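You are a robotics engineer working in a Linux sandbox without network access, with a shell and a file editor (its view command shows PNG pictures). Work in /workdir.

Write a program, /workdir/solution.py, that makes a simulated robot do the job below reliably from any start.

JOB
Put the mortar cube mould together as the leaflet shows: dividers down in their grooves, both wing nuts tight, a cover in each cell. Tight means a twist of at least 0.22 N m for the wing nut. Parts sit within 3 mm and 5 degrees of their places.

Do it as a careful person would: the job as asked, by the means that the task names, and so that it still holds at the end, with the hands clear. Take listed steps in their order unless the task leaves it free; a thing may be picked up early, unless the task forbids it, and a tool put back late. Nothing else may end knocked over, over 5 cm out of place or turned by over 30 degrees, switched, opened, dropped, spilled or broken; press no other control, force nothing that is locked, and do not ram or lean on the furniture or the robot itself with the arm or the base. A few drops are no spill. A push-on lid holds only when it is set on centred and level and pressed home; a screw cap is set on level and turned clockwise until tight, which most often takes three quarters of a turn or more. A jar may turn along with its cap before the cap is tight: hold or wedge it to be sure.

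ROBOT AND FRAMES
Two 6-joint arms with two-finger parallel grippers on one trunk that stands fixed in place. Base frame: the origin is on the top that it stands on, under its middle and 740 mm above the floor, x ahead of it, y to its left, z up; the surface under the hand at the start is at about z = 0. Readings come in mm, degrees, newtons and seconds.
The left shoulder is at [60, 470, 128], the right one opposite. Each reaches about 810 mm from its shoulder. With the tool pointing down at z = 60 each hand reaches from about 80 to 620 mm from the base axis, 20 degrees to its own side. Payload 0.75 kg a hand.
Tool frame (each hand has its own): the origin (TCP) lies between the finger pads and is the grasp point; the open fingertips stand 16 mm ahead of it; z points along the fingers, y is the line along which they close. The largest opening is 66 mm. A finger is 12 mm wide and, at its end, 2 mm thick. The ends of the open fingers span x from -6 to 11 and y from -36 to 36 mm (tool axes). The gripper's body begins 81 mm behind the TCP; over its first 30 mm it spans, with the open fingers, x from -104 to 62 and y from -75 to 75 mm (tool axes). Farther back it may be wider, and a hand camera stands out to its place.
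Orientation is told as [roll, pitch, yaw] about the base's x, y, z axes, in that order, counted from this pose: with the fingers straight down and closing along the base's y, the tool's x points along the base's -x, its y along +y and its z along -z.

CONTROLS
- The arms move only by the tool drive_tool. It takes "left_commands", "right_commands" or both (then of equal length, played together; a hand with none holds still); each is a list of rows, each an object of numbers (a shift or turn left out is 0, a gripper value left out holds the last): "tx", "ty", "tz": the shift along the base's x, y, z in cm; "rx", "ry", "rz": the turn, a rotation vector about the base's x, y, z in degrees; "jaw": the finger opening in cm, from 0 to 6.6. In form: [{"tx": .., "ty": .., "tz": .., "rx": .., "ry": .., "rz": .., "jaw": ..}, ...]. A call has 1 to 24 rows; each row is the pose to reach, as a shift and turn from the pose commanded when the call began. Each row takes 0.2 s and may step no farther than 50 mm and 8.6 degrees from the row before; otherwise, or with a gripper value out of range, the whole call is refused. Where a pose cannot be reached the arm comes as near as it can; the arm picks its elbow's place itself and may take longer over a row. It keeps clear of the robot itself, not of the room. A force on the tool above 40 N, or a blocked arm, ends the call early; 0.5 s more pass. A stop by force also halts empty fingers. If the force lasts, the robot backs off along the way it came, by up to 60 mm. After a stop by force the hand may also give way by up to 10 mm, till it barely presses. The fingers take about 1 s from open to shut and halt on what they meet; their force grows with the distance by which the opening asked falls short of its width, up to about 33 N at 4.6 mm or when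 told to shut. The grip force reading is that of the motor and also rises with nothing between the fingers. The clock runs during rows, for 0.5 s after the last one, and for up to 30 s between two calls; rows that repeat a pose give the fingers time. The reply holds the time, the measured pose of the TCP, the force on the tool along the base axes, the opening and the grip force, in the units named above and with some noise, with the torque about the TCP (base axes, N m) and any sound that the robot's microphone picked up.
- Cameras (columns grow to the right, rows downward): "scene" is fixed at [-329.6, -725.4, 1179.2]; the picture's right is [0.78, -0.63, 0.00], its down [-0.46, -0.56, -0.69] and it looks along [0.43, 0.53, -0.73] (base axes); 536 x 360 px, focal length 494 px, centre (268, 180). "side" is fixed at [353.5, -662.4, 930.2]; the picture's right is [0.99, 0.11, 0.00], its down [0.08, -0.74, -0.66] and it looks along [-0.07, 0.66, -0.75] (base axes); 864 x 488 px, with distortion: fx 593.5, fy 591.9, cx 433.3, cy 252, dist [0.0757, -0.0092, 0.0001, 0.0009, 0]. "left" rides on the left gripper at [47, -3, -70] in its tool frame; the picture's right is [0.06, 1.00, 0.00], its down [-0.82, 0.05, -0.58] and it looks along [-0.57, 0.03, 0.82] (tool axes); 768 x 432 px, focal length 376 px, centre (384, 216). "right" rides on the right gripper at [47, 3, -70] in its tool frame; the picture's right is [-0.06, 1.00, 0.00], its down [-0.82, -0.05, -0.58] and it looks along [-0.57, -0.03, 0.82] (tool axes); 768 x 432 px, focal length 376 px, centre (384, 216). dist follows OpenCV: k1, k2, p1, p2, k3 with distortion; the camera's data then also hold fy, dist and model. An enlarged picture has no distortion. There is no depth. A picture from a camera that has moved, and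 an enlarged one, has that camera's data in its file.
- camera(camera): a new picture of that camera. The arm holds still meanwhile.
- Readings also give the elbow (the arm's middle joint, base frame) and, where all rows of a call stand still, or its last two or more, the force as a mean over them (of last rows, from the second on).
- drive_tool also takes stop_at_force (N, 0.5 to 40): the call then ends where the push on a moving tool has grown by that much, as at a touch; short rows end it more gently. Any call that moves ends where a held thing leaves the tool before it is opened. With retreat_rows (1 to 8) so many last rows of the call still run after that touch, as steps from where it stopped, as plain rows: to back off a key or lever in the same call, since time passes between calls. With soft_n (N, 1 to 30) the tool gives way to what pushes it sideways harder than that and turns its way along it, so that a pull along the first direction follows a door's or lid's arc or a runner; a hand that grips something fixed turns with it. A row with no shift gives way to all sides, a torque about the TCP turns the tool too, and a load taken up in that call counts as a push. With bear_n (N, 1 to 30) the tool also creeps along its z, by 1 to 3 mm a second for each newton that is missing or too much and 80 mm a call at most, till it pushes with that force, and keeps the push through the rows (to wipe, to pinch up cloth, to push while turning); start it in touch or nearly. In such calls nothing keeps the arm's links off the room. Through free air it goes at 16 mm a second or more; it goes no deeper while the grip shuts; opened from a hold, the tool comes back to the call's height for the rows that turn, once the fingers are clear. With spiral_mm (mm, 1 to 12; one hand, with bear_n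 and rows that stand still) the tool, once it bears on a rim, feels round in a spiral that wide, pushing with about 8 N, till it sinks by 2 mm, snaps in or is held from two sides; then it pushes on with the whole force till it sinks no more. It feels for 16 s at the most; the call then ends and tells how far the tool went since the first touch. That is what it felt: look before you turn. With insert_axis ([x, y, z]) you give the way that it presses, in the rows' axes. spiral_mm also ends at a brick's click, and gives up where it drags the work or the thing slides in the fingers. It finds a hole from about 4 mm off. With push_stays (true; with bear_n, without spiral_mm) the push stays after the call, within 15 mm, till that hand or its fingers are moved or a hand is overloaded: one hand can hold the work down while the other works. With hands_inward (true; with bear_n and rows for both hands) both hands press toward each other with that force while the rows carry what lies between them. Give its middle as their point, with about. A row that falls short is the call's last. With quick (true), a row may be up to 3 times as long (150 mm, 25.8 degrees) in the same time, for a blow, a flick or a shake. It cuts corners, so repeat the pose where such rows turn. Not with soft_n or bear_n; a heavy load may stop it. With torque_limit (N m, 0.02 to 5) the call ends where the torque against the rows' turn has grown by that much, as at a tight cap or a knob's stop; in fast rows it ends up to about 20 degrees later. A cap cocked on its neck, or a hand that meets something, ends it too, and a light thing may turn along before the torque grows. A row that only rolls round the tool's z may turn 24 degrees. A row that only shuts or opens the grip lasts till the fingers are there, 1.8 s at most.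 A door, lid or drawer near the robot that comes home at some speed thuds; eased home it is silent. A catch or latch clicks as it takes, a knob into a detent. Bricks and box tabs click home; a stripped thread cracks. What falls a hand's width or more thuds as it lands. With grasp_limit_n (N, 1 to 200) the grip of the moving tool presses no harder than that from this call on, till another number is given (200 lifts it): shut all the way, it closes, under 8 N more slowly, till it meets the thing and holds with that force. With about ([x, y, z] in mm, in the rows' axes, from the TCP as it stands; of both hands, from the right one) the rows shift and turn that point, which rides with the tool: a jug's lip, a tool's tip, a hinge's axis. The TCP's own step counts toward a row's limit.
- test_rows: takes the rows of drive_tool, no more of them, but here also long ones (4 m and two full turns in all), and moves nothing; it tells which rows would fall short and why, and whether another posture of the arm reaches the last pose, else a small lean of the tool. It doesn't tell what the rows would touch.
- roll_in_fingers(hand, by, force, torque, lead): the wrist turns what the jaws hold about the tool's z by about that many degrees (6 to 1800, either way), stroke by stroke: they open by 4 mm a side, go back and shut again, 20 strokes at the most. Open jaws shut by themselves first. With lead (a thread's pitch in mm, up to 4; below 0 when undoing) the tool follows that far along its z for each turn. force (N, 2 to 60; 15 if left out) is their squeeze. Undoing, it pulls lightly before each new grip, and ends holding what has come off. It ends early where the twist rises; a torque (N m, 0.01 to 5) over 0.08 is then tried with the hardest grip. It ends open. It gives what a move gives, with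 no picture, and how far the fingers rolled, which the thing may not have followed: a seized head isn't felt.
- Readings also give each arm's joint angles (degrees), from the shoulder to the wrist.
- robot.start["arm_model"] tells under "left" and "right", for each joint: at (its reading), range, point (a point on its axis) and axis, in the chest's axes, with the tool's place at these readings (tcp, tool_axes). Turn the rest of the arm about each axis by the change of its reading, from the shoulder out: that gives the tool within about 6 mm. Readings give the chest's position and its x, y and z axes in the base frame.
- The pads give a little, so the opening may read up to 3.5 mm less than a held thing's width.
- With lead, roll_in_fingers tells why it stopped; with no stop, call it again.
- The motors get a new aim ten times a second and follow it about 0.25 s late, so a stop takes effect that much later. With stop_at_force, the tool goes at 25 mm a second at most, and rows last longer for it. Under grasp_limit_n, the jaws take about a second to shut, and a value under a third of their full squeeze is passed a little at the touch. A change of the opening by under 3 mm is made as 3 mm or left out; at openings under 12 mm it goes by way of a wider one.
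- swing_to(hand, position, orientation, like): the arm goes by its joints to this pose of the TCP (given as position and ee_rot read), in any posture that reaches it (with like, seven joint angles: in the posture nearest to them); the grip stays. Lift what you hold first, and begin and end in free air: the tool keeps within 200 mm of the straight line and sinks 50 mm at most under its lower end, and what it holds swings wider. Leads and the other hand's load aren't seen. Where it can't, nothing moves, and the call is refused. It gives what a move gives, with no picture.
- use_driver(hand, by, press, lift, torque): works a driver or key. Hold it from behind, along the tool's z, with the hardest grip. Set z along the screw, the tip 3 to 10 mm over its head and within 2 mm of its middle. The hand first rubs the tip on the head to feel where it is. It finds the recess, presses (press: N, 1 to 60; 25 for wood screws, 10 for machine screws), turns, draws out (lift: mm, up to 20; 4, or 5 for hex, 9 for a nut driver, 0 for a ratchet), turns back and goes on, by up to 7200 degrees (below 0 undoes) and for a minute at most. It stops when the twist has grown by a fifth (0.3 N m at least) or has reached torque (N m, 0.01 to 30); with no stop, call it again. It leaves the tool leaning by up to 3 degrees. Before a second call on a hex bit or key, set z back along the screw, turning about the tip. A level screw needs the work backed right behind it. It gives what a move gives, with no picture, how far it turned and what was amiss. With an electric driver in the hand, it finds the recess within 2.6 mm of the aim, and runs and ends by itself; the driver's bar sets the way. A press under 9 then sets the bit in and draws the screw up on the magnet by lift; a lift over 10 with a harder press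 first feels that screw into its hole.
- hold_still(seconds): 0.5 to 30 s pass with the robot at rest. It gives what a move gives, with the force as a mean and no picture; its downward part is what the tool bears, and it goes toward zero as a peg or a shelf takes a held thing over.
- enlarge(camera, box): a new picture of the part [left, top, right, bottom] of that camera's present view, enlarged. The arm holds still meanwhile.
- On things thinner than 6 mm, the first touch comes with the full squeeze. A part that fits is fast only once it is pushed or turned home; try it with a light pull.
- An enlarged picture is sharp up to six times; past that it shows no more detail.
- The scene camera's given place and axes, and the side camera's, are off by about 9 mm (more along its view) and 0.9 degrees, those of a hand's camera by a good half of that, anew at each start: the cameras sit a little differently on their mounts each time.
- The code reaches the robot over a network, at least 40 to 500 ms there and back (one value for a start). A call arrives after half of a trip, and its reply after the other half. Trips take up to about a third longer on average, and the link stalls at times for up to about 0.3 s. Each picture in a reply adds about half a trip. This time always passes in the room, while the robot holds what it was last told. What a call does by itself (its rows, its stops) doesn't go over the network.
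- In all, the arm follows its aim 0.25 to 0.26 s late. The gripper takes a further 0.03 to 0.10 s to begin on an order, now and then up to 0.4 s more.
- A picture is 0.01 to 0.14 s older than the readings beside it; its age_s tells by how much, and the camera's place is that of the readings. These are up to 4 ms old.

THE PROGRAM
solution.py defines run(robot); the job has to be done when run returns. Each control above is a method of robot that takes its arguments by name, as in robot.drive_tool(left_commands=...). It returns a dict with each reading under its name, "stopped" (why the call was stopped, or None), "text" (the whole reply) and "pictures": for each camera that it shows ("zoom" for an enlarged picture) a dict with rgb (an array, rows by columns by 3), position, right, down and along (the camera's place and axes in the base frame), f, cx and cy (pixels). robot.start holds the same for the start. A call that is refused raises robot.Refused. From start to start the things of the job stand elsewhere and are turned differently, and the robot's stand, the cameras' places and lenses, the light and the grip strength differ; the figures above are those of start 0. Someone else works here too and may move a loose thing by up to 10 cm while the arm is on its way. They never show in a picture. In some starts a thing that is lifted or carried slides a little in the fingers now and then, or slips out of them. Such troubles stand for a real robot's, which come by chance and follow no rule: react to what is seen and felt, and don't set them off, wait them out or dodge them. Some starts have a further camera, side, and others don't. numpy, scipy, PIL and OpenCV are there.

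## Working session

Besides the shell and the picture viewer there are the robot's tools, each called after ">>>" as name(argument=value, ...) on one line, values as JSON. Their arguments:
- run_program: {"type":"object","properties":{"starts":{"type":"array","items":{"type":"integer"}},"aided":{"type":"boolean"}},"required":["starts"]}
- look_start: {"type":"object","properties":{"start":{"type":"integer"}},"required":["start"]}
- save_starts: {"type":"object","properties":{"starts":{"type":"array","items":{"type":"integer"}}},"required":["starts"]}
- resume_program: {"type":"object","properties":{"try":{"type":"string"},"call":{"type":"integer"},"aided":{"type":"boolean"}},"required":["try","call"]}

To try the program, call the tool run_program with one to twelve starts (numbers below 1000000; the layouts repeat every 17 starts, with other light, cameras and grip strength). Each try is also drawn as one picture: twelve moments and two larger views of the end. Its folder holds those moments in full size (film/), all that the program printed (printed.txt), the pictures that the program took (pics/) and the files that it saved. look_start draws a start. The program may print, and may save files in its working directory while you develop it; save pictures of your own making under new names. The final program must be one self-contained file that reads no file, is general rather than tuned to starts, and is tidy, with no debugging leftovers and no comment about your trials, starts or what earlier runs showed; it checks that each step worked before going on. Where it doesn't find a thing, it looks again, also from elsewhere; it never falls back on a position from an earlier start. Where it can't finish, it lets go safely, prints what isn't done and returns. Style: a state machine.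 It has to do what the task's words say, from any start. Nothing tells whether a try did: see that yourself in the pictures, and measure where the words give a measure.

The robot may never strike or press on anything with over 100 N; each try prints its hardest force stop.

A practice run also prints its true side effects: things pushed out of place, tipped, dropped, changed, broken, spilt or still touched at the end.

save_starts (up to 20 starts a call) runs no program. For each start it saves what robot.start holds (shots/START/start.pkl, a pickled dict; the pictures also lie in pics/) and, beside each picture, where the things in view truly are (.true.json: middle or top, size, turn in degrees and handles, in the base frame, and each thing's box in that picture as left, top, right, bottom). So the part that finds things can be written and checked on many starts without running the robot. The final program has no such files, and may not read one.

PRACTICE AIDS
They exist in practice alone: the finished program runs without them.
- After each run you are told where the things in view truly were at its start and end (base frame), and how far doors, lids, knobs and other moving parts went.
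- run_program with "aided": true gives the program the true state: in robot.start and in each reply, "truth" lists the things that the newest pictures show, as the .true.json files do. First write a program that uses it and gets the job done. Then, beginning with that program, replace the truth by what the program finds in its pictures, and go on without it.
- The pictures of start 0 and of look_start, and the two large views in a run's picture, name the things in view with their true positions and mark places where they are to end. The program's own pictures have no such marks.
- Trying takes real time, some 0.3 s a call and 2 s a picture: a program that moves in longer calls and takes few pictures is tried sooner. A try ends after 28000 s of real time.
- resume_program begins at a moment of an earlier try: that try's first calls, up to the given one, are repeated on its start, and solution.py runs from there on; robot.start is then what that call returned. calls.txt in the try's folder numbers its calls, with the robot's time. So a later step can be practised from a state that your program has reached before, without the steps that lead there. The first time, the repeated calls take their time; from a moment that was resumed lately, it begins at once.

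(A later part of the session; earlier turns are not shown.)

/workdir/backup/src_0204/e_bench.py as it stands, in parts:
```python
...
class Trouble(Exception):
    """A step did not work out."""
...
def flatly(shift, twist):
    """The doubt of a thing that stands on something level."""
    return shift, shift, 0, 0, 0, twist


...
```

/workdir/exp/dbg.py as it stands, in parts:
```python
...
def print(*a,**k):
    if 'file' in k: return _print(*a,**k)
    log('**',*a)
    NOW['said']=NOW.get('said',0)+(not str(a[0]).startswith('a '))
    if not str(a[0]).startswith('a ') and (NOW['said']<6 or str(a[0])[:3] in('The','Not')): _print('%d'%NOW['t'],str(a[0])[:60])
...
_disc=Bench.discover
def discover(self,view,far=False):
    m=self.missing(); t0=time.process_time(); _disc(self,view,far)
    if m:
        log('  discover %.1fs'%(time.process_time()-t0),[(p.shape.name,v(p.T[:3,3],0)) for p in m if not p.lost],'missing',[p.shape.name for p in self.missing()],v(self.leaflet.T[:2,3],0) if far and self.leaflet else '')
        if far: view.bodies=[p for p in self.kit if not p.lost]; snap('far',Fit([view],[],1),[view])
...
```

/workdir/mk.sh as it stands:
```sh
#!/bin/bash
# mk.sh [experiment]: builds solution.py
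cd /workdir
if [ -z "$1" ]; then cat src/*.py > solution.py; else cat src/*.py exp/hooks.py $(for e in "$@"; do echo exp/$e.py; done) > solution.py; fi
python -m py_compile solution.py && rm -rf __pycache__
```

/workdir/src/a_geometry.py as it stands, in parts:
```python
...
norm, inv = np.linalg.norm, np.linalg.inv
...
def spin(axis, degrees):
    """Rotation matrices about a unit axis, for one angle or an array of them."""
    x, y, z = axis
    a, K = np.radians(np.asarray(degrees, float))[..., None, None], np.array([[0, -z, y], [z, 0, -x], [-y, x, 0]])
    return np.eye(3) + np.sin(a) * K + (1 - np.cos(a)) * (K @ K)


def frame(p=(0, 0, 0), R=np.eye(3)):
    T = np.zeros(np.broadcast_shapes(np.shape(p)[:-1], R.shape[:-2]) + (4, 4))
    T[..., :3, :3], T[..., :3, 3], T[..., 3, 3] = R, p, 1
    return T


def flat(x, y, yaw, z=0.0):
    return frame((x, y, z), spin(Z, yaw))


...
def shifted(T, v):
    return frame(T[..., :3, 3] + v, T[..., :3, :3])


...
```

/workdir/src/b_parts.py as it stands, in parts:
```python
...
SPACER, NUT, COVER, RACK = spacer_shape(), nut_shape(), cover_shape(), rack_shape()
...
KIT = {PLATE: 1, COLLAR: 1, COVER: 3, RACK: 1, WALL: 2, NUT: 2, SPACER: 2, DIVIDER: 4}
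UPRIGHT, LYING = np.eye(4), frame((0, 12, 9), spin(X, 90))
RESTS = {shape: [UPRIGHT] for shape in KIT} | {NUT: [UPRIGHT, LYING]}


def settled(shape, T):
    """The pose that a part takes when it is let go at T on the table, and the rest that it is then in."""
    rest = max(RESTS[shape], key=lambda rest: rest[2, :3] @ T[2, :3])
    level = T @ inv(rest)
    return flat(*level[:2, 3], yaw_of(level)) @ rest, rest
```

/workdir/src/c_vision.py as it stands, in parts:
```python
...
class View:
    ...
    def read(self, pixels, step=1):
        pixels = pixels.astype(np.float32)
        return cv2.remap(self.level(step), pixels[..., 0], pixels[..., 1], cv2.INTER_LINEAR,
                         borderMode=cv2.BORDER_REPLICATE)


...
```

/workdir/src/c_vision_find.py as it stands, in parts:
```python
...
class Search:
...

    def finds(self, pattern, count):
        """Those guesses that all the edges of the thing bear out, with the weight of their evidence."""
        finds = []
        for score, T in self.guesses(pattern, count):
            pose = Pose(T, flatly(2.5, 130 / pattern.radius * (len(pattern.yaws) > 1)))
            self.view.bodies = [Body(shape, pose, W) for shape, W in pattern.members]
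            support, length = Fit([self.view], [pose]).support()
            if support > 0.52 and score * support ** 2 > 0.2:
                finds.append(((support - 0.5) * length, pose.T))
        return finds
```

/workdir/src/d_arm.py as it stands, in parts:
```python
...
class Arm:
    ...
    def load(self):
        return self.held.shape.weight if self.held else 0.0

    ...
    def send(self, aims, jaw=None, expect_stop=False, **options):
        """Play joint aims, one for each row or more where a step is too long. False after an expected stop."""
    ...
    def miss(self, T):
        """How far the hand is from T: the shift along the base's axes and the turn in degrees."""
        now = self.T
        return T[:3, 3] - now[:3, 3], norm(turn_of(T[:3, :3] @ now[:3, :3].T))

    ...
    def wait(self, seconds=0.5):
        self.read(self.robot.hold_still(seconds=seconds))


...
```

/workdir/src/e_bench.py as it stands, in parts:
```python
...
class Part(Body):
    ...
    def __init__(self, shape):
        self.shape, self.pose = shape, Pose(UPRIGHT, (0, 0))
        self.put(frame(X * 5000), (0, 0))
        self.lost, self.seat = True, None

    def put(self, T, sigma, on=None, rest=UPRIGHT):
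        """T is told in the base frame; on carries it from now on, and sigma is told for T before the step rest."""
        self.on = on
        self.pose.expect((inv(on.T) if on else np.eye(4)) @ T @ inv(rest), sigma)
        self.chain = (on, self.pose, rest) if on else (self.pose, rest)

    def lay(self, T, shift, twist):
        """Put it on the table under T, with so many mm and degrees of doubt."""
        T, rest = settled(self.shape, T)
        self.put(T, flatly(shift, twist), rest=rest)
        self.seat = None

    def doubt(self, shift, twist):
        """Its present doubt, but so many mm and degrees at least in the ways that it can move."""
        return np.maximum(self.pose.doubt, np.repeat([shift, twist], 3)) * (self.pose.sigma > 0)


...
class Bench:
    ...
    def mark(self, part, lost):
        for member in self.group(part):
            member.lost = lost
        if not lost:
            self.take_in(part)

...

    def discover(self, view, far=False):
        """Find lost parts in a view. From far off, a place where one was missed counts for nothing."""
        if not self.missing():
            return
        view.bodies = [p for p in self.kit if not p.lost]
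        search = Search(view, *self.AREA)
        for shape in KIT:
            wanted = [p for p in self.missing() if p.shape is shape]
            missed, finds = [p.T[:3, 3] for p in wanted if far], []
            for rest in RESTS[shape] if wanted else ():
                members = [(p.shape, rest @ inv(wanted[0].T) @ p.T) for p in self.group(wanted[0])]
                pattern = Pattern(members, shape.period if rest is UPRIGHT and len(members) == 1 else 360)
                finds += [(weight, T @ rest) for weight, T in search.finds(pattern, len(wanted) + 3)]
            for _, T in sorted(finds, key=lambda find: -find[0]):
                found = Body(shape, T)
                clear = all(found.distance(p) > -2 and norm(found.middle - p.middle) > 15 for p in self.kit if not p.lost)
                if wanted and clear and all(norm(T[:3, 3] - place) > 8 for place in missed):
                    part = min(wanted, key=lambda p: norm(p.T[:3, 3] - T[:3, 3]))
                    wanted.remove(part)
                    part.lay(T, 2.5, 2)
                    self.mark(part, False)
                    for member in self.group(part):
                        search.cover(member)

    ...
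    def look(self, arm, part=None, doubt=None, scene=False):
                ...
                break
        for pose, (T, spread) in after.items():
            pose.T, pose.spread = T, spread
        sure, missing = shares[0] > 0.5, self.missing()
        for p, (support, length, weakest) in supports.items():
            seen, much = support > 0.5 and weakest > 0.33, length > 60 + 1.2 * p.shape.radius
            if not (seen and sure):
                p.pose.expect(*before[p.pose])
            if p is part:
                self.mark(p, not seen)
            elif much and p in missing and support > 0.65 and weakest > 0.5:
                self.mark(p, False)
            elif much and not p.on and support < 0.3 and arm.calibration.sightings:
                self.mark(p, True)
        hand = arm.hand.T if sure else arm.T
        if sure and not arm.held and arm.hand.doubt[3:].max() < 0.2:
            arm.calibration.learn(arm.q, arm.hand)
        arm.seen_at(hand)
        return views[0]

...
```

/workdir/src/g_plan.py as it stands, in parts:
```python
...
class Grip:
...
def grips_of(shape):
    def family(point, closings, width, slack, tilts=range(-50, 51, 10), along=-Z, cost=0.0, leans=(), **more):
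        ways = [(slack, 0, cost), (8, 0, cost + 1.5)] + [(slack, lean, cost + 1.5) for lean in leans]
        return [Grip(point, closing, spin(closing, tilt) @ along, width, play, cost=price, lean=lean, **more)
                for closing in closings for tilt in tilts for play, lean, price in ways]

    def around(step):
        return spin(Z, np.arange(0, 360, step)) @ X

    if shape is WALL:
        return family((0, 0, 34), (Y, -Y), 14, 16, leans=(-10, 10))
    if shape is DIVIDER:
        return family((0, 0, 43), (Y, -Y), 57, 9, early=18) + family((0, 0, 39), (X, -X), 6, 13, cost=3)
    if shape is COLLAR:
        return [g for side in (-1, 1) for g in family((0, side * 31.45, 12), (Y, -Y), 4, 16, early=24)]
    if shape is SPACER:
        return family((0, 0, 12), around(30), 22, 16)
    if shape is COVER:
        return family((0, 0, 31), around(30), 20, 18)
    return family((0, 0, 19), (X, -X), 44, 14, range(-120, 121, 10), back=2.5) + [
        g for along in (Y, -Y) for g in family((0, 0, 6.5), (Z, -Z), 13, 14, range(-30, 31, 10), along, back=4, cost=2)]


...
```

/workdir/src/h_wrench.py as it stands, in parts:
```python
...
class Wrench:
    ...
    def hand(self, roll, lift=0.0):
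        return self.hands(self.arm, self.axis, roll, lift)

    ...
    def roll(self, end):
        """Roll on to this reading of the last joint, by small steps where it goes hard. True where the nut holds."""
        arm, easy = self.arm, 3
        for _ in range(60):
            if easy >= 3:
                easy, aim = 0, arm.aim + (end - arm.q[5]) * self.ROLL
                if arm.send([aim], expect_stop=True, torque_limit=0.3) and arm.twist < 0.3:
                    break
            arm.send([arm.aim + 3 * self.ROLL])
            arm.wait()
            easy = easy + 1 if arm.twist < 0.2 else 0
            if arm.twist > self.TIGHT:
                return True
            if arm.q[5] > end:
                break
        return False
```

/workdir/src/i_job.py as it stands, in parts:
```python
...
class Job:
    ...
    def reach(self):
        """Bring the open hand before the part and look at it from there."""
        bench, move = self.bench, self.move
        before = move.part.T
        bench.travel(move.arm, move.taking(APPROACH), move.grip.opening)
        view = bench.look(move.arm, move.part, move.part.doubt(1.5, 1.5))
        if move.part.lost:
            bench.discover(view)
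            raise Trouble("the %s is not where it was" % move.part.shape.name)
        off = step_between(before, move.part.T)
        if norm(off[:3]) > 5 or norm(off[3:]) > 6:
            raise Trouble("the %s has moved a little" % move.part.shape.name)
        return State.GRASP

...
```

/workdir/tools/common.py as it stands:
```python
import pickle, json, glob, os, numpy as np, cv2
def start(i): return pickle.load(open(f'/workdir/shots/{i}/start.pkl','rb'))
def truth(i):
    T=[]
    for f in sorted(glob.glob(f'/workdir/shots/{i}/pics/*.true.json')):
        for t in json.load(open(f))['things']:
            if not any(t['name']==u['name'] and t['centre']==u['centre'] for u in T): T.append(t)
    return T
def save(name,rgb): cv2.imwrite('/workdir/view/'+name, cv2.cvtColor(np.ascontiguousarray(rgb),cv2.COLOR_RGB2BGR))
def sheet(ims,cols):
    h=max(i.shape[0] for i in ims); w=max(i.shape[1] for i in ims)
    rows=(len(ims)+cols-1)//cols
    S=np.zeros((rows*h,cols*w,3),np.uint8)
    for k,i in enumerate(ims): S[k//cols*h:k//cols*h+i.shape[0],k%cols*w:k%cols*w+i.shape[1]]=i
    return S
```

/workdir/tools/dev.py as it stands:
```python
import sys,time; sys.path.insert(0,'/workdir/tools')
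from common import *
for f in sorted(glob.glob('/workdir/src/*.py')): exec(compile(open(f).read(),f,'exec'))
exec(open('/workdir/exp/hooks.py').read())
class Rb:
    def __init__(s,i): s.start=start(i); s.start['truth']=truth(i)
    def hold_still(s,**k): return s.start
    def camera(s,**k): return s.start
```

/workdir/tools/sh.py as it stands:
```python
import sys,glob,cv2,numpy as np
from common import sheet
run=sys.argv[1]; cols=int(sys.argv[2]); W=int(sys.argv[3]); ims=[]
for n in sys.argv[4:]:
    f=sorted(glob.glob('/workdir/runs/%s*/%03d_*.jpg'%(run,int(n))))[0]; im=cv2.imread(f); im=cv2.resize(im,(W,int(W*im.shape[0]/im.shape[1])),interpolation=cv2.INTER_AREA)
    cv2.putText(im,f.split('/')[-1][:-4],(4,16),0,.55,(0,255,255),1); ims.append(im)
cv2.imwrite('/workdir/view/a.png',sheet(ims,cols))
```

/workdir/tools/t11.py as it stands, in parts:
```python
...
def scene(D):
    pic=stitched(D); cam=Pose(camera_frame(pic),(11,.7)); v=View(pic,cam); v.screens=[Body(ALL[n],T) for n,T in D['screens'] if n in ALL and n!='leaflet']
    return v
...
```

```bash
cd /workdir && python - <<'E'
s=open('src/h_wrench.py').read()
a=s.index('        arm, easy = self.arm, 3')
s=s[:a]+'''        arm, easy, sweep = self.arm, 3, 360
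        for _ in range(60):
            if easy >= 3:
                easy, aim = 0, arm.aim + min(end - arm.q[5], sweep) * self.ROLL
                if not arm.send([aim], expect_stop=True, torque_limit=0.3):
                    sweep = 30
                elif arm.twist < 0.3 and arm.q[5] > end - 5:
                    break
            arm.send([arm.aim + 3 * self.ROLL])
            arm.wait()
            easy = easy + 1 if arm.twist < 0.2 else 0
            if arm.twist > self.TIGHT:
                return True
            if arm.q[5] > end or norm(arm.miss(self.hand(arm.q[5]))[0]) > 7:
                break
        return False
'''
open('src/h_wrench.py','w').write(s)
E
grep -n -E "plan wing|wing nut \[|\*\*|STOP|LOST|discover|heard" runs/033_start68/log.txt | sed -n '/a spacer is/,$p' | cut -c1-235 | sed 's/hand \[[^]]*\]//; s/; the commanded.*//' | sed -n '2,42p'
```

```text
492: 727 1087.4 ** a spacer is in place
493: 729 1087.4   plan wing nut right at [436 -59 9] -> seat [363 12 97] tilt 30/60 q3 105/95 cost 5.1 early 0 0.2s
495: 733 1100.6   look#284 x1 r  sup [0.89 549.40] 0.2s | wing nut [1.6 -0.6 0.0 0.0 0.0 -0.1] sup [0.88 238.27] gap 57.9 truth [416.0, -89.0, 9.0] yaw -52.0 tilt 90 (me [427 -68 9] -52)
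498: 742 1112.5   look#286 x1 r  sup [0.85 885.35] 0.3s | wing nut [-1.0 -0.1 -1.0 -1.3 -0.0 -1.1] sup [0.88 186.70] gap 42.9 truth [415.0, -90.0, 30.0] yaw -51.0 tilt 89 (me [426 -68 31] -52)
499: 743 1112.5   plan wing nut right at [436 -60 30] -> seat [363 12 97] tilt 29/60 q3 104/96 cost 3.3 early 0 0.1s
500: 747 1122.0   look#288 x1 r  sup [0.85 4382.42] 0.8s | wing nut [0.2 -0.1 -0.2 1.5 1.0 0.7] sup [0.86 327.55] gap 42.9 truth [350.0, -12.0, 121.0] yaw -166.0 tilt 1 (me [361 12 120] -167)
504: 751 1125.0   look#290 x1 r  sup [0.85 4229.84] 0.8s | wing nut [-0.1 0.1 0.1 -0.2 -0.0 -0.0] sup [0.87 328.65] gap 42.9 truth [350.0, -12.0, 119.0] yaw -165.0 tilt 1 (me [361 11 119] -165)
509: 756 1130.1   look#292 x1 r  sup [0.86 3659.75] 0.8s | wing nut [0.1 -0.1 0.2 -0.2 1.1 0.2] sup [0.86 332.14] gap 42.9 truth [352.0, -11.0, 109.0] yaw -165.0 tilt 0 (me [363 12 108] -165)
512: 761 1135.7   look#294 x1 r  sup [0.86 4353.55] 0.8s | wing nut [-0.3 -0.2 -0.4 0.0 0.2 -0.1] sup [0.90 462.38] gap 57.9 truth [352.0, -11.0, 109.0] yaw -165.0 tilt 0 (me [363 12 108] -165)
514: 761 1135.7 ** a wing nut is in place
515: 763 1135.7   plan wing nut right at [168 73 9] -> SPOT [296 -120 9] tilt 30/30 q3 88/115 cost 12.1 early 0 3.7s
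517: 765 1144.8   look#295 x3 r  sup [0.41 548.76] 0.5s | wing nut [0.0 -0.0 0.0 0.0 0.0 0.0] sup [0.01 239.68] gap 57.9 truth [161.0, -4.0, 8.0] yaw -179.0 tilt 119 (me [162 84 9] -150)
518: 765 1144.8    LOST wing nut [168 73 9] [0.01 239.68]
519: 765 1144.8   discover 0.6s [] missing ['wing nut'] 
520: 765 1144.8 ** reach: the wing nut is not where it was
523: 779 1159.0   discover 0.8s [('wing nut', '[170 4 9]')] missing [] [551 128]
524: 781 1159.0   plan wing nut right at [170 4 9] -> SPOT [210 -62 9] tilt 20/20 q3 80/95 cost 12.7 early 0 3.4s
526: 784 1175.5   look#297 x3 r  sup [0.55 207.14] 0.3s | wing nut [-3.9 -2.0 0.0 0.0 0.0 -2.6] sup [0.55 207.14] gap 26.9 truth [161.0, -4.0, 8.0] yaw -179.0 tilt 119 (me [173 18 9] -179)
529: 792 1185.7   look#299 x1 r  sup [0.87 278.58] 0.2s | wing nut [0.4 -0.3 -1.6 -1.0 -14.7 -0.7] sup [0.87 278.58] gap 11.7 truth [163.0, -4.0, 31.0] yaw -178.0 tilt 90 (me [173 20 34] -178)
530: 793 1185.7   plan wing nut right at [173 8 34] -> SPOT [210 -62 9] tilt 35/5 q3 72/102 cost 9.5 early 0 3.9s
531: 796 1193.5   look#301 x1 r  sup [0.87 231.03] 0.2s | wing nut [2.3 -0.1 3.9 2.3 1.1 -0.1] sup [0.87 231.03] gap 11.6 truth [199.0, -72.0, 31.0] yaw 180.0 tilt 88 (me [208 -49 33] 180)
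534: 801 1201.0   look#302 x3 r  sup [0.64 213.49] 0.3s | wing nut [9.3 1.0 0.0 0.0 0.0 1.3] sup [0.64 213.49] gap 26.7 truth [198.0, -72.0, 9.0] yaw 179.0 tilt 90 (me [201 -51 9] -179)
535: 805 1212.0   plan wing nut left at [201 -63 9] -> seat [364 264 97] tilt 40/50 q3 101/108 cost 5.1 early 0 0.2s
537: 808 1218.6   look#303 x3 l  sup [0.55 245.64] 0.3s | wing nut [-8.4 -0.6 0.0 0.0 0.0 -1.7] sup [0.55 245.64] gap 58.5 truth [198.0, -72.0, 9.0] yaw 179.0 tilt 90 (me [209 -50 9] 180)
538: 808 1218.6 ** reach: the wing nut has moved a little
540: 812 1221.2   plan wing nut left at [209 -62 9] -> seat [364 264 97] tilt 40/50 q3 99/117 cost 4.7 early 0 0.1s
542: 814 1222.9   look#304 x3 l  sup [0.41 253.77] 0.3s | wing nut [-0.1 0.2 0.0 0.0 0.0 -0.8] sup [0.41 253.77] gap 58.5 truth [198.0, -72.0, 9.0] yaw 179.0 tilt 90 (me [209 -50 9] 179)
545: 825 1237.7   look#306 x2 l  sup [0.90 458.21] 0.4s | wing nut [3.2 -0.4 -2.5 -13.3 -0.3 11.2] sup [0.90 446.13] gap 41.9 truth [198.0, -71.0, 29.0] yaw 179.0 tilt 90 (me [207 -49 33] 179)
546: 826 1237.7   plan wing nut left at [207 -61 33] -> seat [364 264 97] tilt 43/50 q3 103/110 cost 2.5 early 0 0.0s
547: 827 1241.1 STOP drive_tool stopped in row 8 (left hand): the held thing left the tool
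549: 827 1241.1 ** carry: the left hand was stopped: stopped in row 8 (left hand): the held thing left the tool
552: 841 1249.9   discover 0.8s [('wing nut', '[161 -40 9]')] missing [] [551 128]
553: 843 1249.9   plan wing nut right at [161 -40 9] -> SPOT [190 90 3] tilt 40/30 q3 135/88 cost 8.9 early 0 3.4s
555: 847 1267.3   look#308 x3 r  sup [0.56 1519.40] 0.8s | wing nut [0.0 -0.0 0.0 0.0 0.0 0.0] sup [0.10 249.26] gap 57.7 truth [156.0, -75.0, 9.0] yaw -161.0 tilt 90 (me [164 -52 9] 15)
556: 847 1267.3    LOST wing nut [161 -40 9] [0.10 249.26]
557: 847 1267.3   discover 0.6s [] missing ['wing nut'] 
558: 847 1267.3 ** reach: the wing nut is not where it was
561: 862 1282.9   discover 0.8s [] missing ['wing nut'] [551 128]
563: 866 1294.5   discover 0.7s [('wing nut', '[162 -39 9]')] missing [] 
564: 868 1294.5   plan wing nut right at [162 -39 9] -> SPOT [190 90 3] tilt 30/40 q3 129/91 cost 9.1 early 0 3.5s
566: 870 1303.7   look#311 x3 r  sup [0.72 2304.65] 1.0s | wing nut [3.1 0.6 0.0 0.0 0.0 12.9] sup [0.57 254.98] gap 57.7 truth [156.0, -75.0, 9.0] yaw -161.0 tilt 90 (me [166 -50 9] 18)
```

```bash
cd /workdir && python tools/sh.py 033_start68 3 520 295 297 302 303 304 311; python - <<'E'
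import json,glob
for i in range(17):
    t=json.load(open(glob.glob('/workdir/shots/%d/pics/*scene.true.json'%i)[0]))
    t=t if isinstance(t,list) else t.get('things',t)
    print(i,[(x['centre'],x['yaw'],x['tilt']) for x in t if x['name']=='wing nut'])
E
```

```text
0 [([151.0, 59.0, 9.0], -149.0, 90), ([416.0, -89.0, 9.0], -52.0, 90)]
1 [([254.0, -29.0, 9.0], 92.0, 90), ([252.0, 167.0, 9.0], 74.0, 90)]
2 [([242.0, -32.0, 9.0], -150.0, 90), ([189.0, 114.0, 9.0], 159.0, 90)]
3 [([466.0, 61.0, 9.0], 47.0, 90), ([451.0, -51.0, 9.0], -85.0, 90)]
4 [([336.0, -78.0, 9.0], -112.0, 90), ([205.0, -16.0, 9.0], 116.0, 90)]
5 [([111.0, 33.0, 9.0], -1.0, 90), ([180.0, -32.0, 9.0], -66.0, 90)]
6 [([212.0, 80.0, 9.0], -55.0, 90), ([272.0, -60.0, 9.0], 21.0, 90)]
7 [([478.0, -38.0, 9.0], -87.0, 90), ([194.0, 35.0, 9.0], -4.0, 90)]
8 [([142.0, 17.0, 9.0], 149.0, 90), ([366.0, -76.0, 9.0], 139.0, 90)]
9 [([234.0, -89.0, 9.0], -16.0, 90), ([423.0, -280.0, 9.0], -31.0, 90)]
10 [([217.0, -146.0, 9.0], 84.0, 90), ([298.0, -265.0, 9.0], 147.0, 90)]
11 [([176.0, 144.0, 9.0], -39.0, 90), ([208.0, -24.0, 9.0], 55.0, 90)]
12 [([468.0, 145.0, 9.0], -36.0, 90), ([505.0, -206.0, 9.0], 103.0, 90)]
13 [([371.0, -155.0, 9.0], 114.0, 90), ([221.0, 119.0, 9.0], -104.0, 90)]
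14 [([225.0, -53.0, 9.0], -2.0, 90), ([493.0, 221.0, 9.0], -94.0, 90)]
15 [([131.0, -122.0, 9.0], -145.0, 90), ([196.0, -117.0, 9.0], -138.0, 90)]
16 [([412.0, -41.0, 9.0], -109.0, 90), ([170.0, 29.0, 9.0], 43.0, 90)]
```

View /workdir/view/a.png

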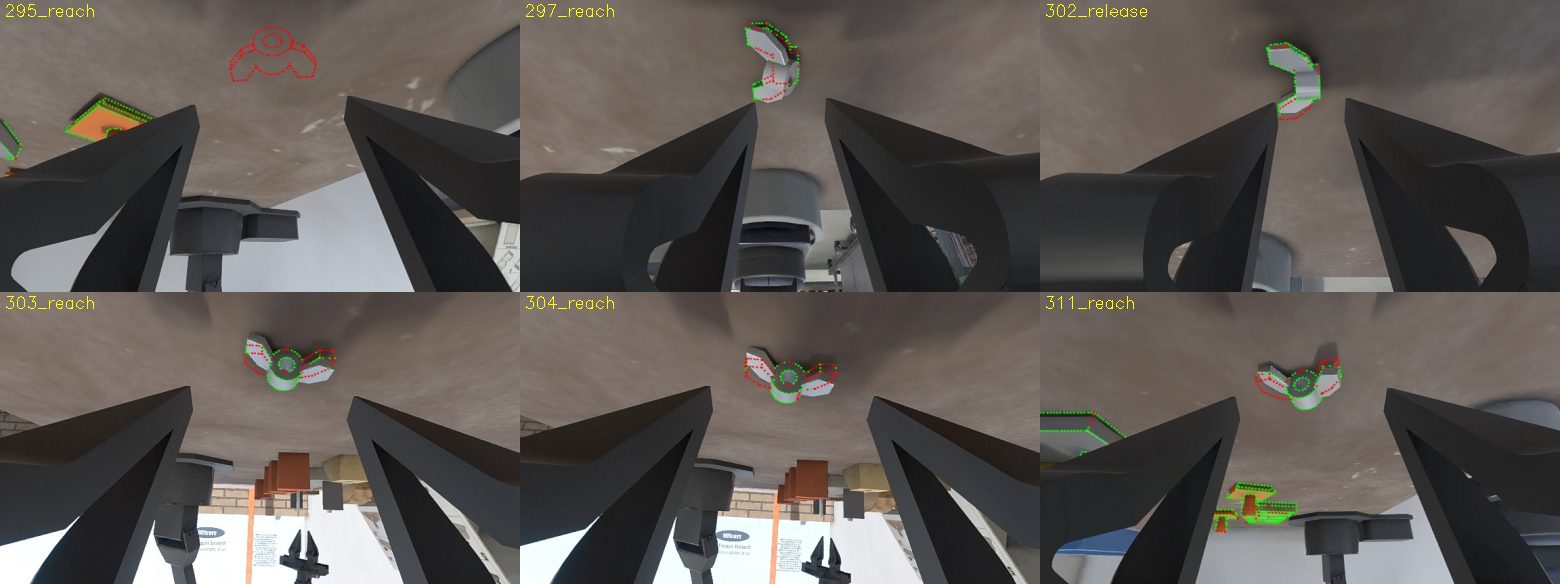

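```bash
cd /workdir && grep -l "left the tool" runs/*/log.txt | while read f; do echo "== $f"; grep -n -B3 -A1 "STOP.*left the tool" $f | cut -c1-230 | sed 's/hand \[[^]]*\]//; s/; the commanded.*//' | head -12; done | head -60; grep -c "has slid" runs/03*/log.txt | tr '\n' ' '
```

```text
== runs/030_start55/log.txt
368- 572  805.3 CARRY
369- 574  805.3   look#194 x3 r  sup [0.91 241.89] 0.5s | wing nut [1.3 0.4 -1.1 12.0 0.0 -12.7] sup [0.91 226.76] gap 42.0 truth [399.0, -118.0, 31.0] yaw -88.0 tilt 90 (me [416 -126 33] -88)
370- 575  805.3   plan wing nut right at [428 -126 33] -> seat [357 -12 97] tilt 43/50 q3 96/85 cost 2.4 early 0 0.0s
371: 576  810.6 STOP drive_tool stopped in row 15 (right hand): the held thing left the tool
372- 576  810.6    text ['heard: thud']
== runs/033_start68/log.txt
544- 823 1237.7 CARRY
545- 825 1237.7   look#306 x2 l  sup [0.90 458.21] 0.4s | wing nut [3.2 -0.4 -2.5 -13.3 -0.3 11.2] sup [0.90 446.13] gap 41.9 truth [198.0, -71.0, 29.0] yaw 179.0 tilt 90 (me [207 -49 33] 179)
546- 826 1237.7   plan wing nut left at [207 -61 33] -> seat [364 264 97] tilt 43/50 q3 103/110 cost 2.5 early 0 0.0s
547: 827 1241.1 STOP drive_tool stopped in row 8 (left hand): the held thing left the tool
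548- 827 1241.1    from [-71.6 27.0 98.3 -36.0 21.6 49.1] to [-13.5 12.6 108.6 -46.9 81.2 -59.6] rows 24 row4 [-70.7 14.8 98.4 -36.2 34.5 47.4] now [-67.3 13.9 99.0 -37.6 38.1 41.5] F [1.4 -3.0 1.6]
--
584- 911 1380.9 CARRY
585- 913 1380.9   look#320 x1 l  sup [0.93 879.97] 0.3s | wing nut [-0.8 0.1 -0.6 0.3 -0.3 -0.1] sup [0.95 386.61] gap 42.9 truth [181.0, 68.0, 35.0] yaw -2.0 tilt 0 (me [192 92 35] 178)
586- 914 1380.9   plan wing nut left at [192 92 23] -> seat [364 264 97] tilt 10/10 q3 108/100 cost 0.5 early 0 0.1s
587: 915 1384.5 STOP drive_tool stopped in row 9 (left hand): the held thing left the tool
588- 915 1384.5    from [-71.9 13.9 107.7 -3.2 49.2 -157.8] to [-33.7 8.1 97.9 -6.9 79.2 -62.9] rows 19 row4 [-66.9 7.2 106.4 -3.7 59.2 -145.2] now [-57.5 5.9 103.6 -4.7 66.8 -122.0] F [-0.5 1.0 -0.5]
== runs/033_start76/log.txt
48- 121  191.8 CARRY
49- 123  191.8   look#28 x1 l  sup [0.89 1535.31] 0.4s | wall [-0.3 -0.2 3.7 0.8 -0.1 -0.0] sup [0.89 957.93] gap 13.7 truth [406.0, 37.0, 50.0] yaw 176.0 tilt 0 (me [423 46 50] 176)
50- 124  191.8   plan wall left at [423 46 25] -> seat [275 282 14] tilt 10/10 q3 62/125 cost 0.5 early 0 0.0s
51: 126  203.1 STOP drive_tool stopped in row 17 (left hand): the held thing left the tool
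52- 126  203.1    from [-55.6 38.5 63.1 10.4 71.0 125.3] to [-40.6 -2.6 122.4 -5.8 66.9 -47.9] rows 41 row4 [-55.6 31.1 63.1 10.4 78.4 125.3] now [-40.1 -5.2 123.9 -5.9 66.1 -47.3] F [3.6 -0.8 1.3]
runs/030_start52/log.txt:0 runs/030_start55/log.txt:0 runs/030_start57/log.txt:0 runs/030_start62/log.txt:1 runs/032_start52/log.txt:0 runs/033_start62/log.txt:0 runs/033_start68/log.txt:4 runs/033_start73/log.txt:0 runs/033_start75/log.txt:11 runs/033_start76/log.txt:1 runs/033_start77/log.txt:8 runs/033_start78/log.txt:3 runs/033_start80/log.txt:0 runs/033_start81/log.txt:5 runs/033_start82/log.txt:0 runs/033_start83/log.txt:1 runs/033_start84/log.txt:1 runs/035_start82/log.txt:0 runs/036_start82/log.txt:0 runs/037_start82/log.txt:0 
```

```bash
cd /workdir && grep -h -E "LOST (rack|wall|cover|spacer|collar|wing|plate)|not where|moved a little" runs/0{28,29,30,33}_*/log.txt -H | sed 's#runs/##; s#/log.txt:# #' | cut -c1-100 | grep -v -E "start68|start77|start73" | head -40
python - <<'E'
def sub(f,a,b,n=1):
    s=open(f).read(); assert s.count(a)==n,(f,a,s.count(a)); open(f,'w').write(s.replace(a,b))
sub('src/b_parts.py','''UPRIGHT, LYING = np.eye(4), frame((0, 12, 9), spin(X, 90))
RESTS = {shape: [UPRIGHT] for shape in KIT} | {NUT: [UPRIGHT, LYING]}
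''','''UPRIGHT, LYING, TIPPED = np.eye(4), frame((0, 12, 9), spin(X, 90)), frame((0, 10.5, 13.9), spin(X, 119))
RESTS = {shape: [UPRIGHT] for shape in KIT}
RESTS[NUT] += [LYING, TIPPED] + [LYING @ flat(0, 0, roll) for roll in (-15, 15)]
''')
sub('src/e_bench.py','''        """Put it on the table under T, with so many mm and degrees of doubt."""
        T, rest = settled(self.shape, T)
        self.put(T, flatly(shift, twist), rest=rest)
        self.seat = None
''','''        """Put it on the table under T, with so many mm and degrees of doubt. A nut on its side may have rolled."""
        T, rest = settled(self.shape, T)
        sigma, self.seat = flatly(shift, twist), None
        if self.shape is NUT and abs(rest[2, 2]) < 0.1:
            sigma[4], rest = 7, shifted(rest, -Z * rest[2, 3])
        self.put(T, sigma, rest=rest)
''')
sub('src/e_bench.py','self.lost, self.seat = True, None','self.lost, self.seat, self.support = True, None, 0.0')
sub('src/e_bench.py','''            if p is part:
                self.mark(p, not seen)
''','''            if p is part:
                p.support = min(support, weakest + 0.15)
                self.mark(p, not seen)
''')
sub('src/e_bench.py','''    def discover(self, view, far=False):
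        """Find lost parts in a view. From far off, a place where one was missed counts for nothing."""''','''    def discover(self, view, far=False, least=0.52):
        """Find lost parts that a view supports at least so well. From far off, a place where one was missed is passed over."""''')
sub('src/e_bench.py','search.finds(pattern, len(wanted) + 3)','search.finds(pattern, len(wanted) + 3, least)')
sub('src/c_vision_find.py','def finds(self, pattern, count):','def finds(self, pattern, count, least):')
sub('src/c_vision_find.py','if support > 0.52 and','if support > least and')
sub('src/i_job.py','''        if move.part.lost:
            bench.discover(view)
            raise Trouble("the %s is not where it was" % move.part.shape.name)
''','''        if move.part.support < 0.72:
            lost = move.part.lost
            bench.mark(move.part, True)
            bench.discover(view, least=max(move.part.support + 0.05, 0.52))
            bench.mark(move.part, lost and move.part.lost)
        if move.part.lost:
            raise Trouble("the %s is not where it was" % move.part.shape.name)
''')
sub('src/i_job.py','has moved a little','has moved')
sub('src/g_plan.py','''        g for along in (Y, -Y) for g in family((0, 0, 6.5), (Z, -Z), 13, 14, range(-30, 31, 10), along, back=4, cost=2)]''',
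'''        g for along in (Y, -Y)
        for g in family((0, 0, 6.5), (Z, -Z), 13, 14, range(-40, 41, 10), along, back=4, cost=2, leans=(-29, 29))]''')
sub('exp/dbg.py','def discover(self,view,far=False):','def discover(self,view,far=False,**k):')
sub('exp/dbg.py','_disc(self,view,far)','_disc(self,view,far,**k)')
E
cat tools/t20.py | head -40
```

```text
028_start51  176  291.6    LOST rack [202 348 0] [0.11 255.56]
028_start51  181  298.1    LOST spacer [268 -18 0] [0.27 131.57]
028_start51  221  382.5    LOST spacer [475 -121 0] [0.10 131.45]
028_start51  249  439.5 ** reach: the divider is not where it was
028_start51  319  562.4 ** reach: the divider is not where it was
028_start51  353  619.7 ** reach: the divider is not where it was
028_start51  387  676.8 ** reach: the divider is not where it was
028_start51  421  733.9 ** reach: the divider is not where it was
028_start51  455  791.3 ** reach: the divider is not where it was
028_start51  489  848.6 ** reach: the divider is not where it was
028_start51  523  905.8 ** reach: the divider is not where it was
028_start51  557  962.9 ** reach: the divider is not where it was
028_start51  591 1020.0 ** reach: the divider is not where it was
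028_start51  625 1077.3 ** reach: the divider is not where it was
028_start51  659 1134.3 ** reach: the divider is not where it was
028_start51  693 1191.4 ** reach: the divider is not where it was
028_start53  291  502.8 ** reach: the divider is not where it was
028_start53  328  569.3 ** reach: the divider is not where it was
028_start53  365  636.5 ** reach: the divider is not where it was
028_start53  402  703.1 ** reach: the divider is not where it was
028_start53  439  769.9 ** reach: the divider is not where it was
028_start53  476  837.0 ** reach: the divider is not where it was
028_start53  513  903.9 ** reach: the divider is not where it was
028_start53  550  970.1 ** reach: the divider is not where it was
028_start53  587 1036.5 ** reach: the divider is not where it was
028_start53  624 1102.3 ** reach: the divider is not where it was
028_start53  658 1161.1 ** reach: the divider is not where it was
028_start53  695 1228.0 ** reach: the divider is not where it was
029_start52  115  188.0 ** reach: the wall has moved a little
029_start53  930 1873.8    LOST cover [334 85 58] [0.28 405.59]
029_start53  946 1904.1    LOST cover [334 85 58] [0.37 400.86]
029_start53  994 1997.1    LOST cover [333 -28 58] [0.29 374.12]
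029_start53 1011 2022.8    LOST cover [332 -27 58] [0.28 378.49]
029_start54  774 1420.0    LOST cover [326 125 58] [0.48 293.04]
030_start55  542  761.7    LOST wing nut [422 -130 9] [0.20 238.39]
030_start55  549  772.2    LOST wing nut [424 -127 9] [0.35 248.86]
030_start55  549  772.2 ** reach: the wing nut is not where it was
030_start55  558  786.3 ** reach: the wing nut has moved a little
033_start76  136  214.7    LOST wall [272 299 0] [0.15 339.38]
033_start76  136  214.7 ** reach: the wall is not where it was
from dev import *
class R3(Rb):
    Refused=KeyError
def job_for(k):
    r=R3(k); j=Job(r); b=j.bench; b.reaches=lambda *a:True
    tr=r.start['truth']; used=[]
    for t in tr:
        s=KIND.get(t['name'])
        if s and s is not DIVIDER and s is not RACK:
            p=next((p for p in b.all(s) if p.lost),None)
            if p: p.lay(true_T(t),1,1); b.mark(p,False)
    D=[t for t in tr if t['name']=='divider']; c=np.mean([t['centre'] for t in D],0)
    rack=b.all(RACK)[0]; rack.lay(flat(c[0],c[1],D[0]['yaw']),1,1); b.mark(rack,False)
    far=max(carry(p.T,p.shape.points)[:,0].max() for p in b.kit if not p.lost and -90<p.T[1,3]<300)
    b.leaflet=Body(LEAFLET,flat(max(535,far+16),100,0)); b.take_in(b.leaflet)
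    return j
if __name__=='__main__':
  for k in map(int,sys.argv[1:]):
    j=job_for(k); b=j.bench; out=[]
    if b.missing(): out.append('MISSING %s'%[p.shape.name for p in b.missing()])
    try:
      while seats:=j.open_seats:
        if seats[0].shape is COVER and not j.tight:
            for n in b.all(NUT):
                w=Wrench(b,n); out.append('W%s t%.0f q%.0f span%.0f'%(w.arm.name[0],angle(w.axis,-Z),w.arm.joints(w.hand(0))[2],w.high-w.low))
            j.tightened=3
        parts=[p for p in b.all(seats[0].shape) if not (p.seat or p.lost)]
        j.plan([Planner(b,p) for p in parts],seats); m=j.move
        q=[m.arm.joints(T)[2] for T in (m.taking(),m.setting(0))]; t=[angle(T[:3,2],-Z) for T in (m.taking(),m.setting(0))]
        if m.cost>2.5 or min(q)<50 or not m.seat.on: out.append('%s%s %s c%.1f t%.0f/%.0f q%.0f/%.0f%s'%(m.part.shape.name[:3],'' if m.seat.on else '*',m.arm.name[0],m.cost,*t,*q,' E'*bool(m.grip.early)+' L'*(not np.allclose(m.grip.T,m.grip.coming))+' N'*(m.grip.opening-m.grip.width==8)))
        if m.seat.on: m.part.put(m.place,(1,1),m.seat.on); m.seat.takes(m.part)
        else: m.part.lay(m.place,1,1)
    except Trouble as e: out.append(str(e).upper())
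    print(k,' | '.join(out))
```

```bash
cd /workdir/tools && export OMP_NUM_THREADS=1 && (python t20.py 0 1 2 3 4 5 6 7 8 > /tmp/a.txt 2>&1 & python t20.py 9 10 11 12 13 14 15 16 > /tmp/b.txt 2>&1; wait); cat /tmp/a.txt /tmp/b.txt | sed 's/ span324//g' | cut -c1-420
```

```text
0 div l c2.7 t10/10 q137/110 E | div l c3.1 t20/20 q138/107 E | div l c3.2 t20/20 q150/98 E | div l c3.4 t20/20 q151/86 E | col r c3.3 t30/30 q122/57 E | win r c5.1 t30/60 q105/94 | win* r c11.5 t20/20 q82/113 | win l c4.9 t30/60 q101/119 | Wl t0 q104 span300 | Wr t7 q59 span300
1 wal l c9.1 t22/20 q42/57 L | col r c3.8 t40/40 q117/60 E | spa r c2.8 t10/10 q91/61 | spa* r c6.9 t10/10 q126/68 | win r c6.5 t10/80 q77/103 | win l c7.7 t0/90 q114/123 | Wr t14 q63 span300 | Wl t0 q103 span300
2 wal* r c8.1 t20/20 q55/105 | div l c2.5 t10/10 q138/72 E | div l c3.1 t20/20 q139/67 E | win l c4.4 t40/50 q134/102 | win l c5.8 t30/60 q102/75 | Wr t0 q75 span300 | Wl t0 q92 span300
3 div l c2.7 t10/10 q130/63 E | spa l c3.5 t20/20 q60/101 | spa r c3.6 t20/20 q101/91 | win r c8.8 t10/80 q60/111 | win l c9.5 t10/100 q57/104 | Wl t0 q101 span300 | Wr t0 q73 span300
4 wal r c3.3 t30/30 q65/53 | col r c5.6 t30/30 q114/54 E | spa r c2.8 t10/10 q120/67 | win l c6.0 t20/70 q78/127 | win* r c11.7 t10/10 q93/93 | win r c4.4 t40/50 q116/82 | Wr t7 q58 span300 | Wl t0 q103 span300
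5 col r c2.9 t30/30 q113/58 E | spa l c3.1 t20/20 q142/102 | win r c9.5 t10/100 q87/98 | win* l c13.6 t20/20 q93/110 | win l c5.5 t30/60 q70/122 | Wl t0 q105 span300 | Wr t7 q60 span300
6 wal l c3.4 t30/30 q53/122 | col r c5.3 t30/30 q126/49 E | spa r c2.7 t10/10 q81/61 | spa l c3.1 t20/20 q94/106 | win r c4.2 t40/50 q112/80 | win l c7.0 t10/80 q98/102 | Wl t0 q113 span300 | Wl t7 q61 span300
7 div l c2.6 t10/10 q133/65 E | win r c5.0 t30/60 q105/90 | win* r c13.0 t10/10 q45/101 | win l c4.8 t40/50 q92/105 | Wl t0 q98 span300 | Wr t7 q73 span300
8 div l c2.7 t0/0 q148/112 E | div l c2.8 t10/10 q148/117 E | div l c3.1 t20/20 q149/120 E | div l c3.4 t20/20 q151/126 E | col l c5.1 t40/40 q46/112 E | spa* r c7.3 t20/20 q70/64 | win l c4.3 t40/50 q116/107 | win r c7.1 t10/80 q59/69 | Wl t0 q100 span300 | Wl t7 q122 span300
9 wal* r c7.3 t20/20 q59/87 | div l c2.5 t10/10 q139/70 E | div l c3.1 t20/20 q140/64 E | win r c5.3 t50/40 q141/89 | win* r c13.0 t30/30 q81/110 | win l c4.8 t30/60 q111/112 | Wr t0 q71 span300 | Wl t0 q90 span300
10 wal* r c8.3 t20/20 q62/89 | wal l c2.5 t20/20 q52/103 | div l c2.6 t10/10 q131/122 E | spa* r c8.2 t0/0 q112/82 | spa l c3.2 t20/20 q76/128 | win r c4.4 t40/50 q101/66 | win r c5.8 t30/60 q101/67 | Wl t0 q91 span300 | Wl t14 q120 span300
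11 wal r c6.4 t31/30 q136/57 L | div l c2.5 t10/10 q145/97 E | div l c2.7 t10/10 q147/84 E | col r c2.9 t30/30 q118/58 E | spa r c3.2 t20/20 q94/81 | win r c7.0 t10/80 q90/105 | win l c7.8 t0/90 q118/126 | Wl t0 q110 span300 | Wl t7 q62 span300
12 wal* r c7.0 t10/10 q67/91 | div l c2.7 t0/0 q129/95 E | div l c2.7 t10/10 q136/91 E | div l c2.9 t10/10 q129/78 E | div l c3.3 t20/20 q137/72 E | spa l c3.3 t20/20 q69/99 | win r c7.5 t0/90 q67/108 | win l c11.0 t10/100 q70/119 | Wl t0 q96 span300 | Wr t0 q66 span300
13 wal* r c7.8 t10/10 q52/66 | div l c2.8 t10/10 q119/59 E | spa l c2.7 t10/10 q111/96 | win l c6.5 t10/80 q116/114 | win* r c10.2 t20/20 q112/95 | win r c4.3 t40/50 q131/90 | Wr t7 q74 span300 | Wl t0 q94 span300
14 wal l c3.0 t30/30 q56/68 | div l c3.1 t20/20 q117/91 E | spa r c4.6 t30/30 q88/73 | win l c4.4 t40/50 q113/89 | win r c5.0 t30/60 q120/102 | Wl t27 q87 span246 | Wl t7 q73 span300
15 div l c2.9 t20/20 q118/71 E | spa* r c7.0 t10/10 q68/93 | win r c7.1 t10/80 q107/116 | win* r c10.8 t10/10 q122/109 | win l c4.6 t30/60 q84/118 | Wl t0 q96 span300 | Wr t7 q72 span300
16 wal l c3.8 t30/30 q48/121 | col r c5.1 t30/30 q116/64 E | win r c6.8 t10/80 q61/101 | win l c8.9 t0/90 q89/137 | Wr t7 q67 span300 | Wl t0 q110 span300
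```

```bash
cd /workdir && ./mk.sh dbg
```

```text
(no output)
```

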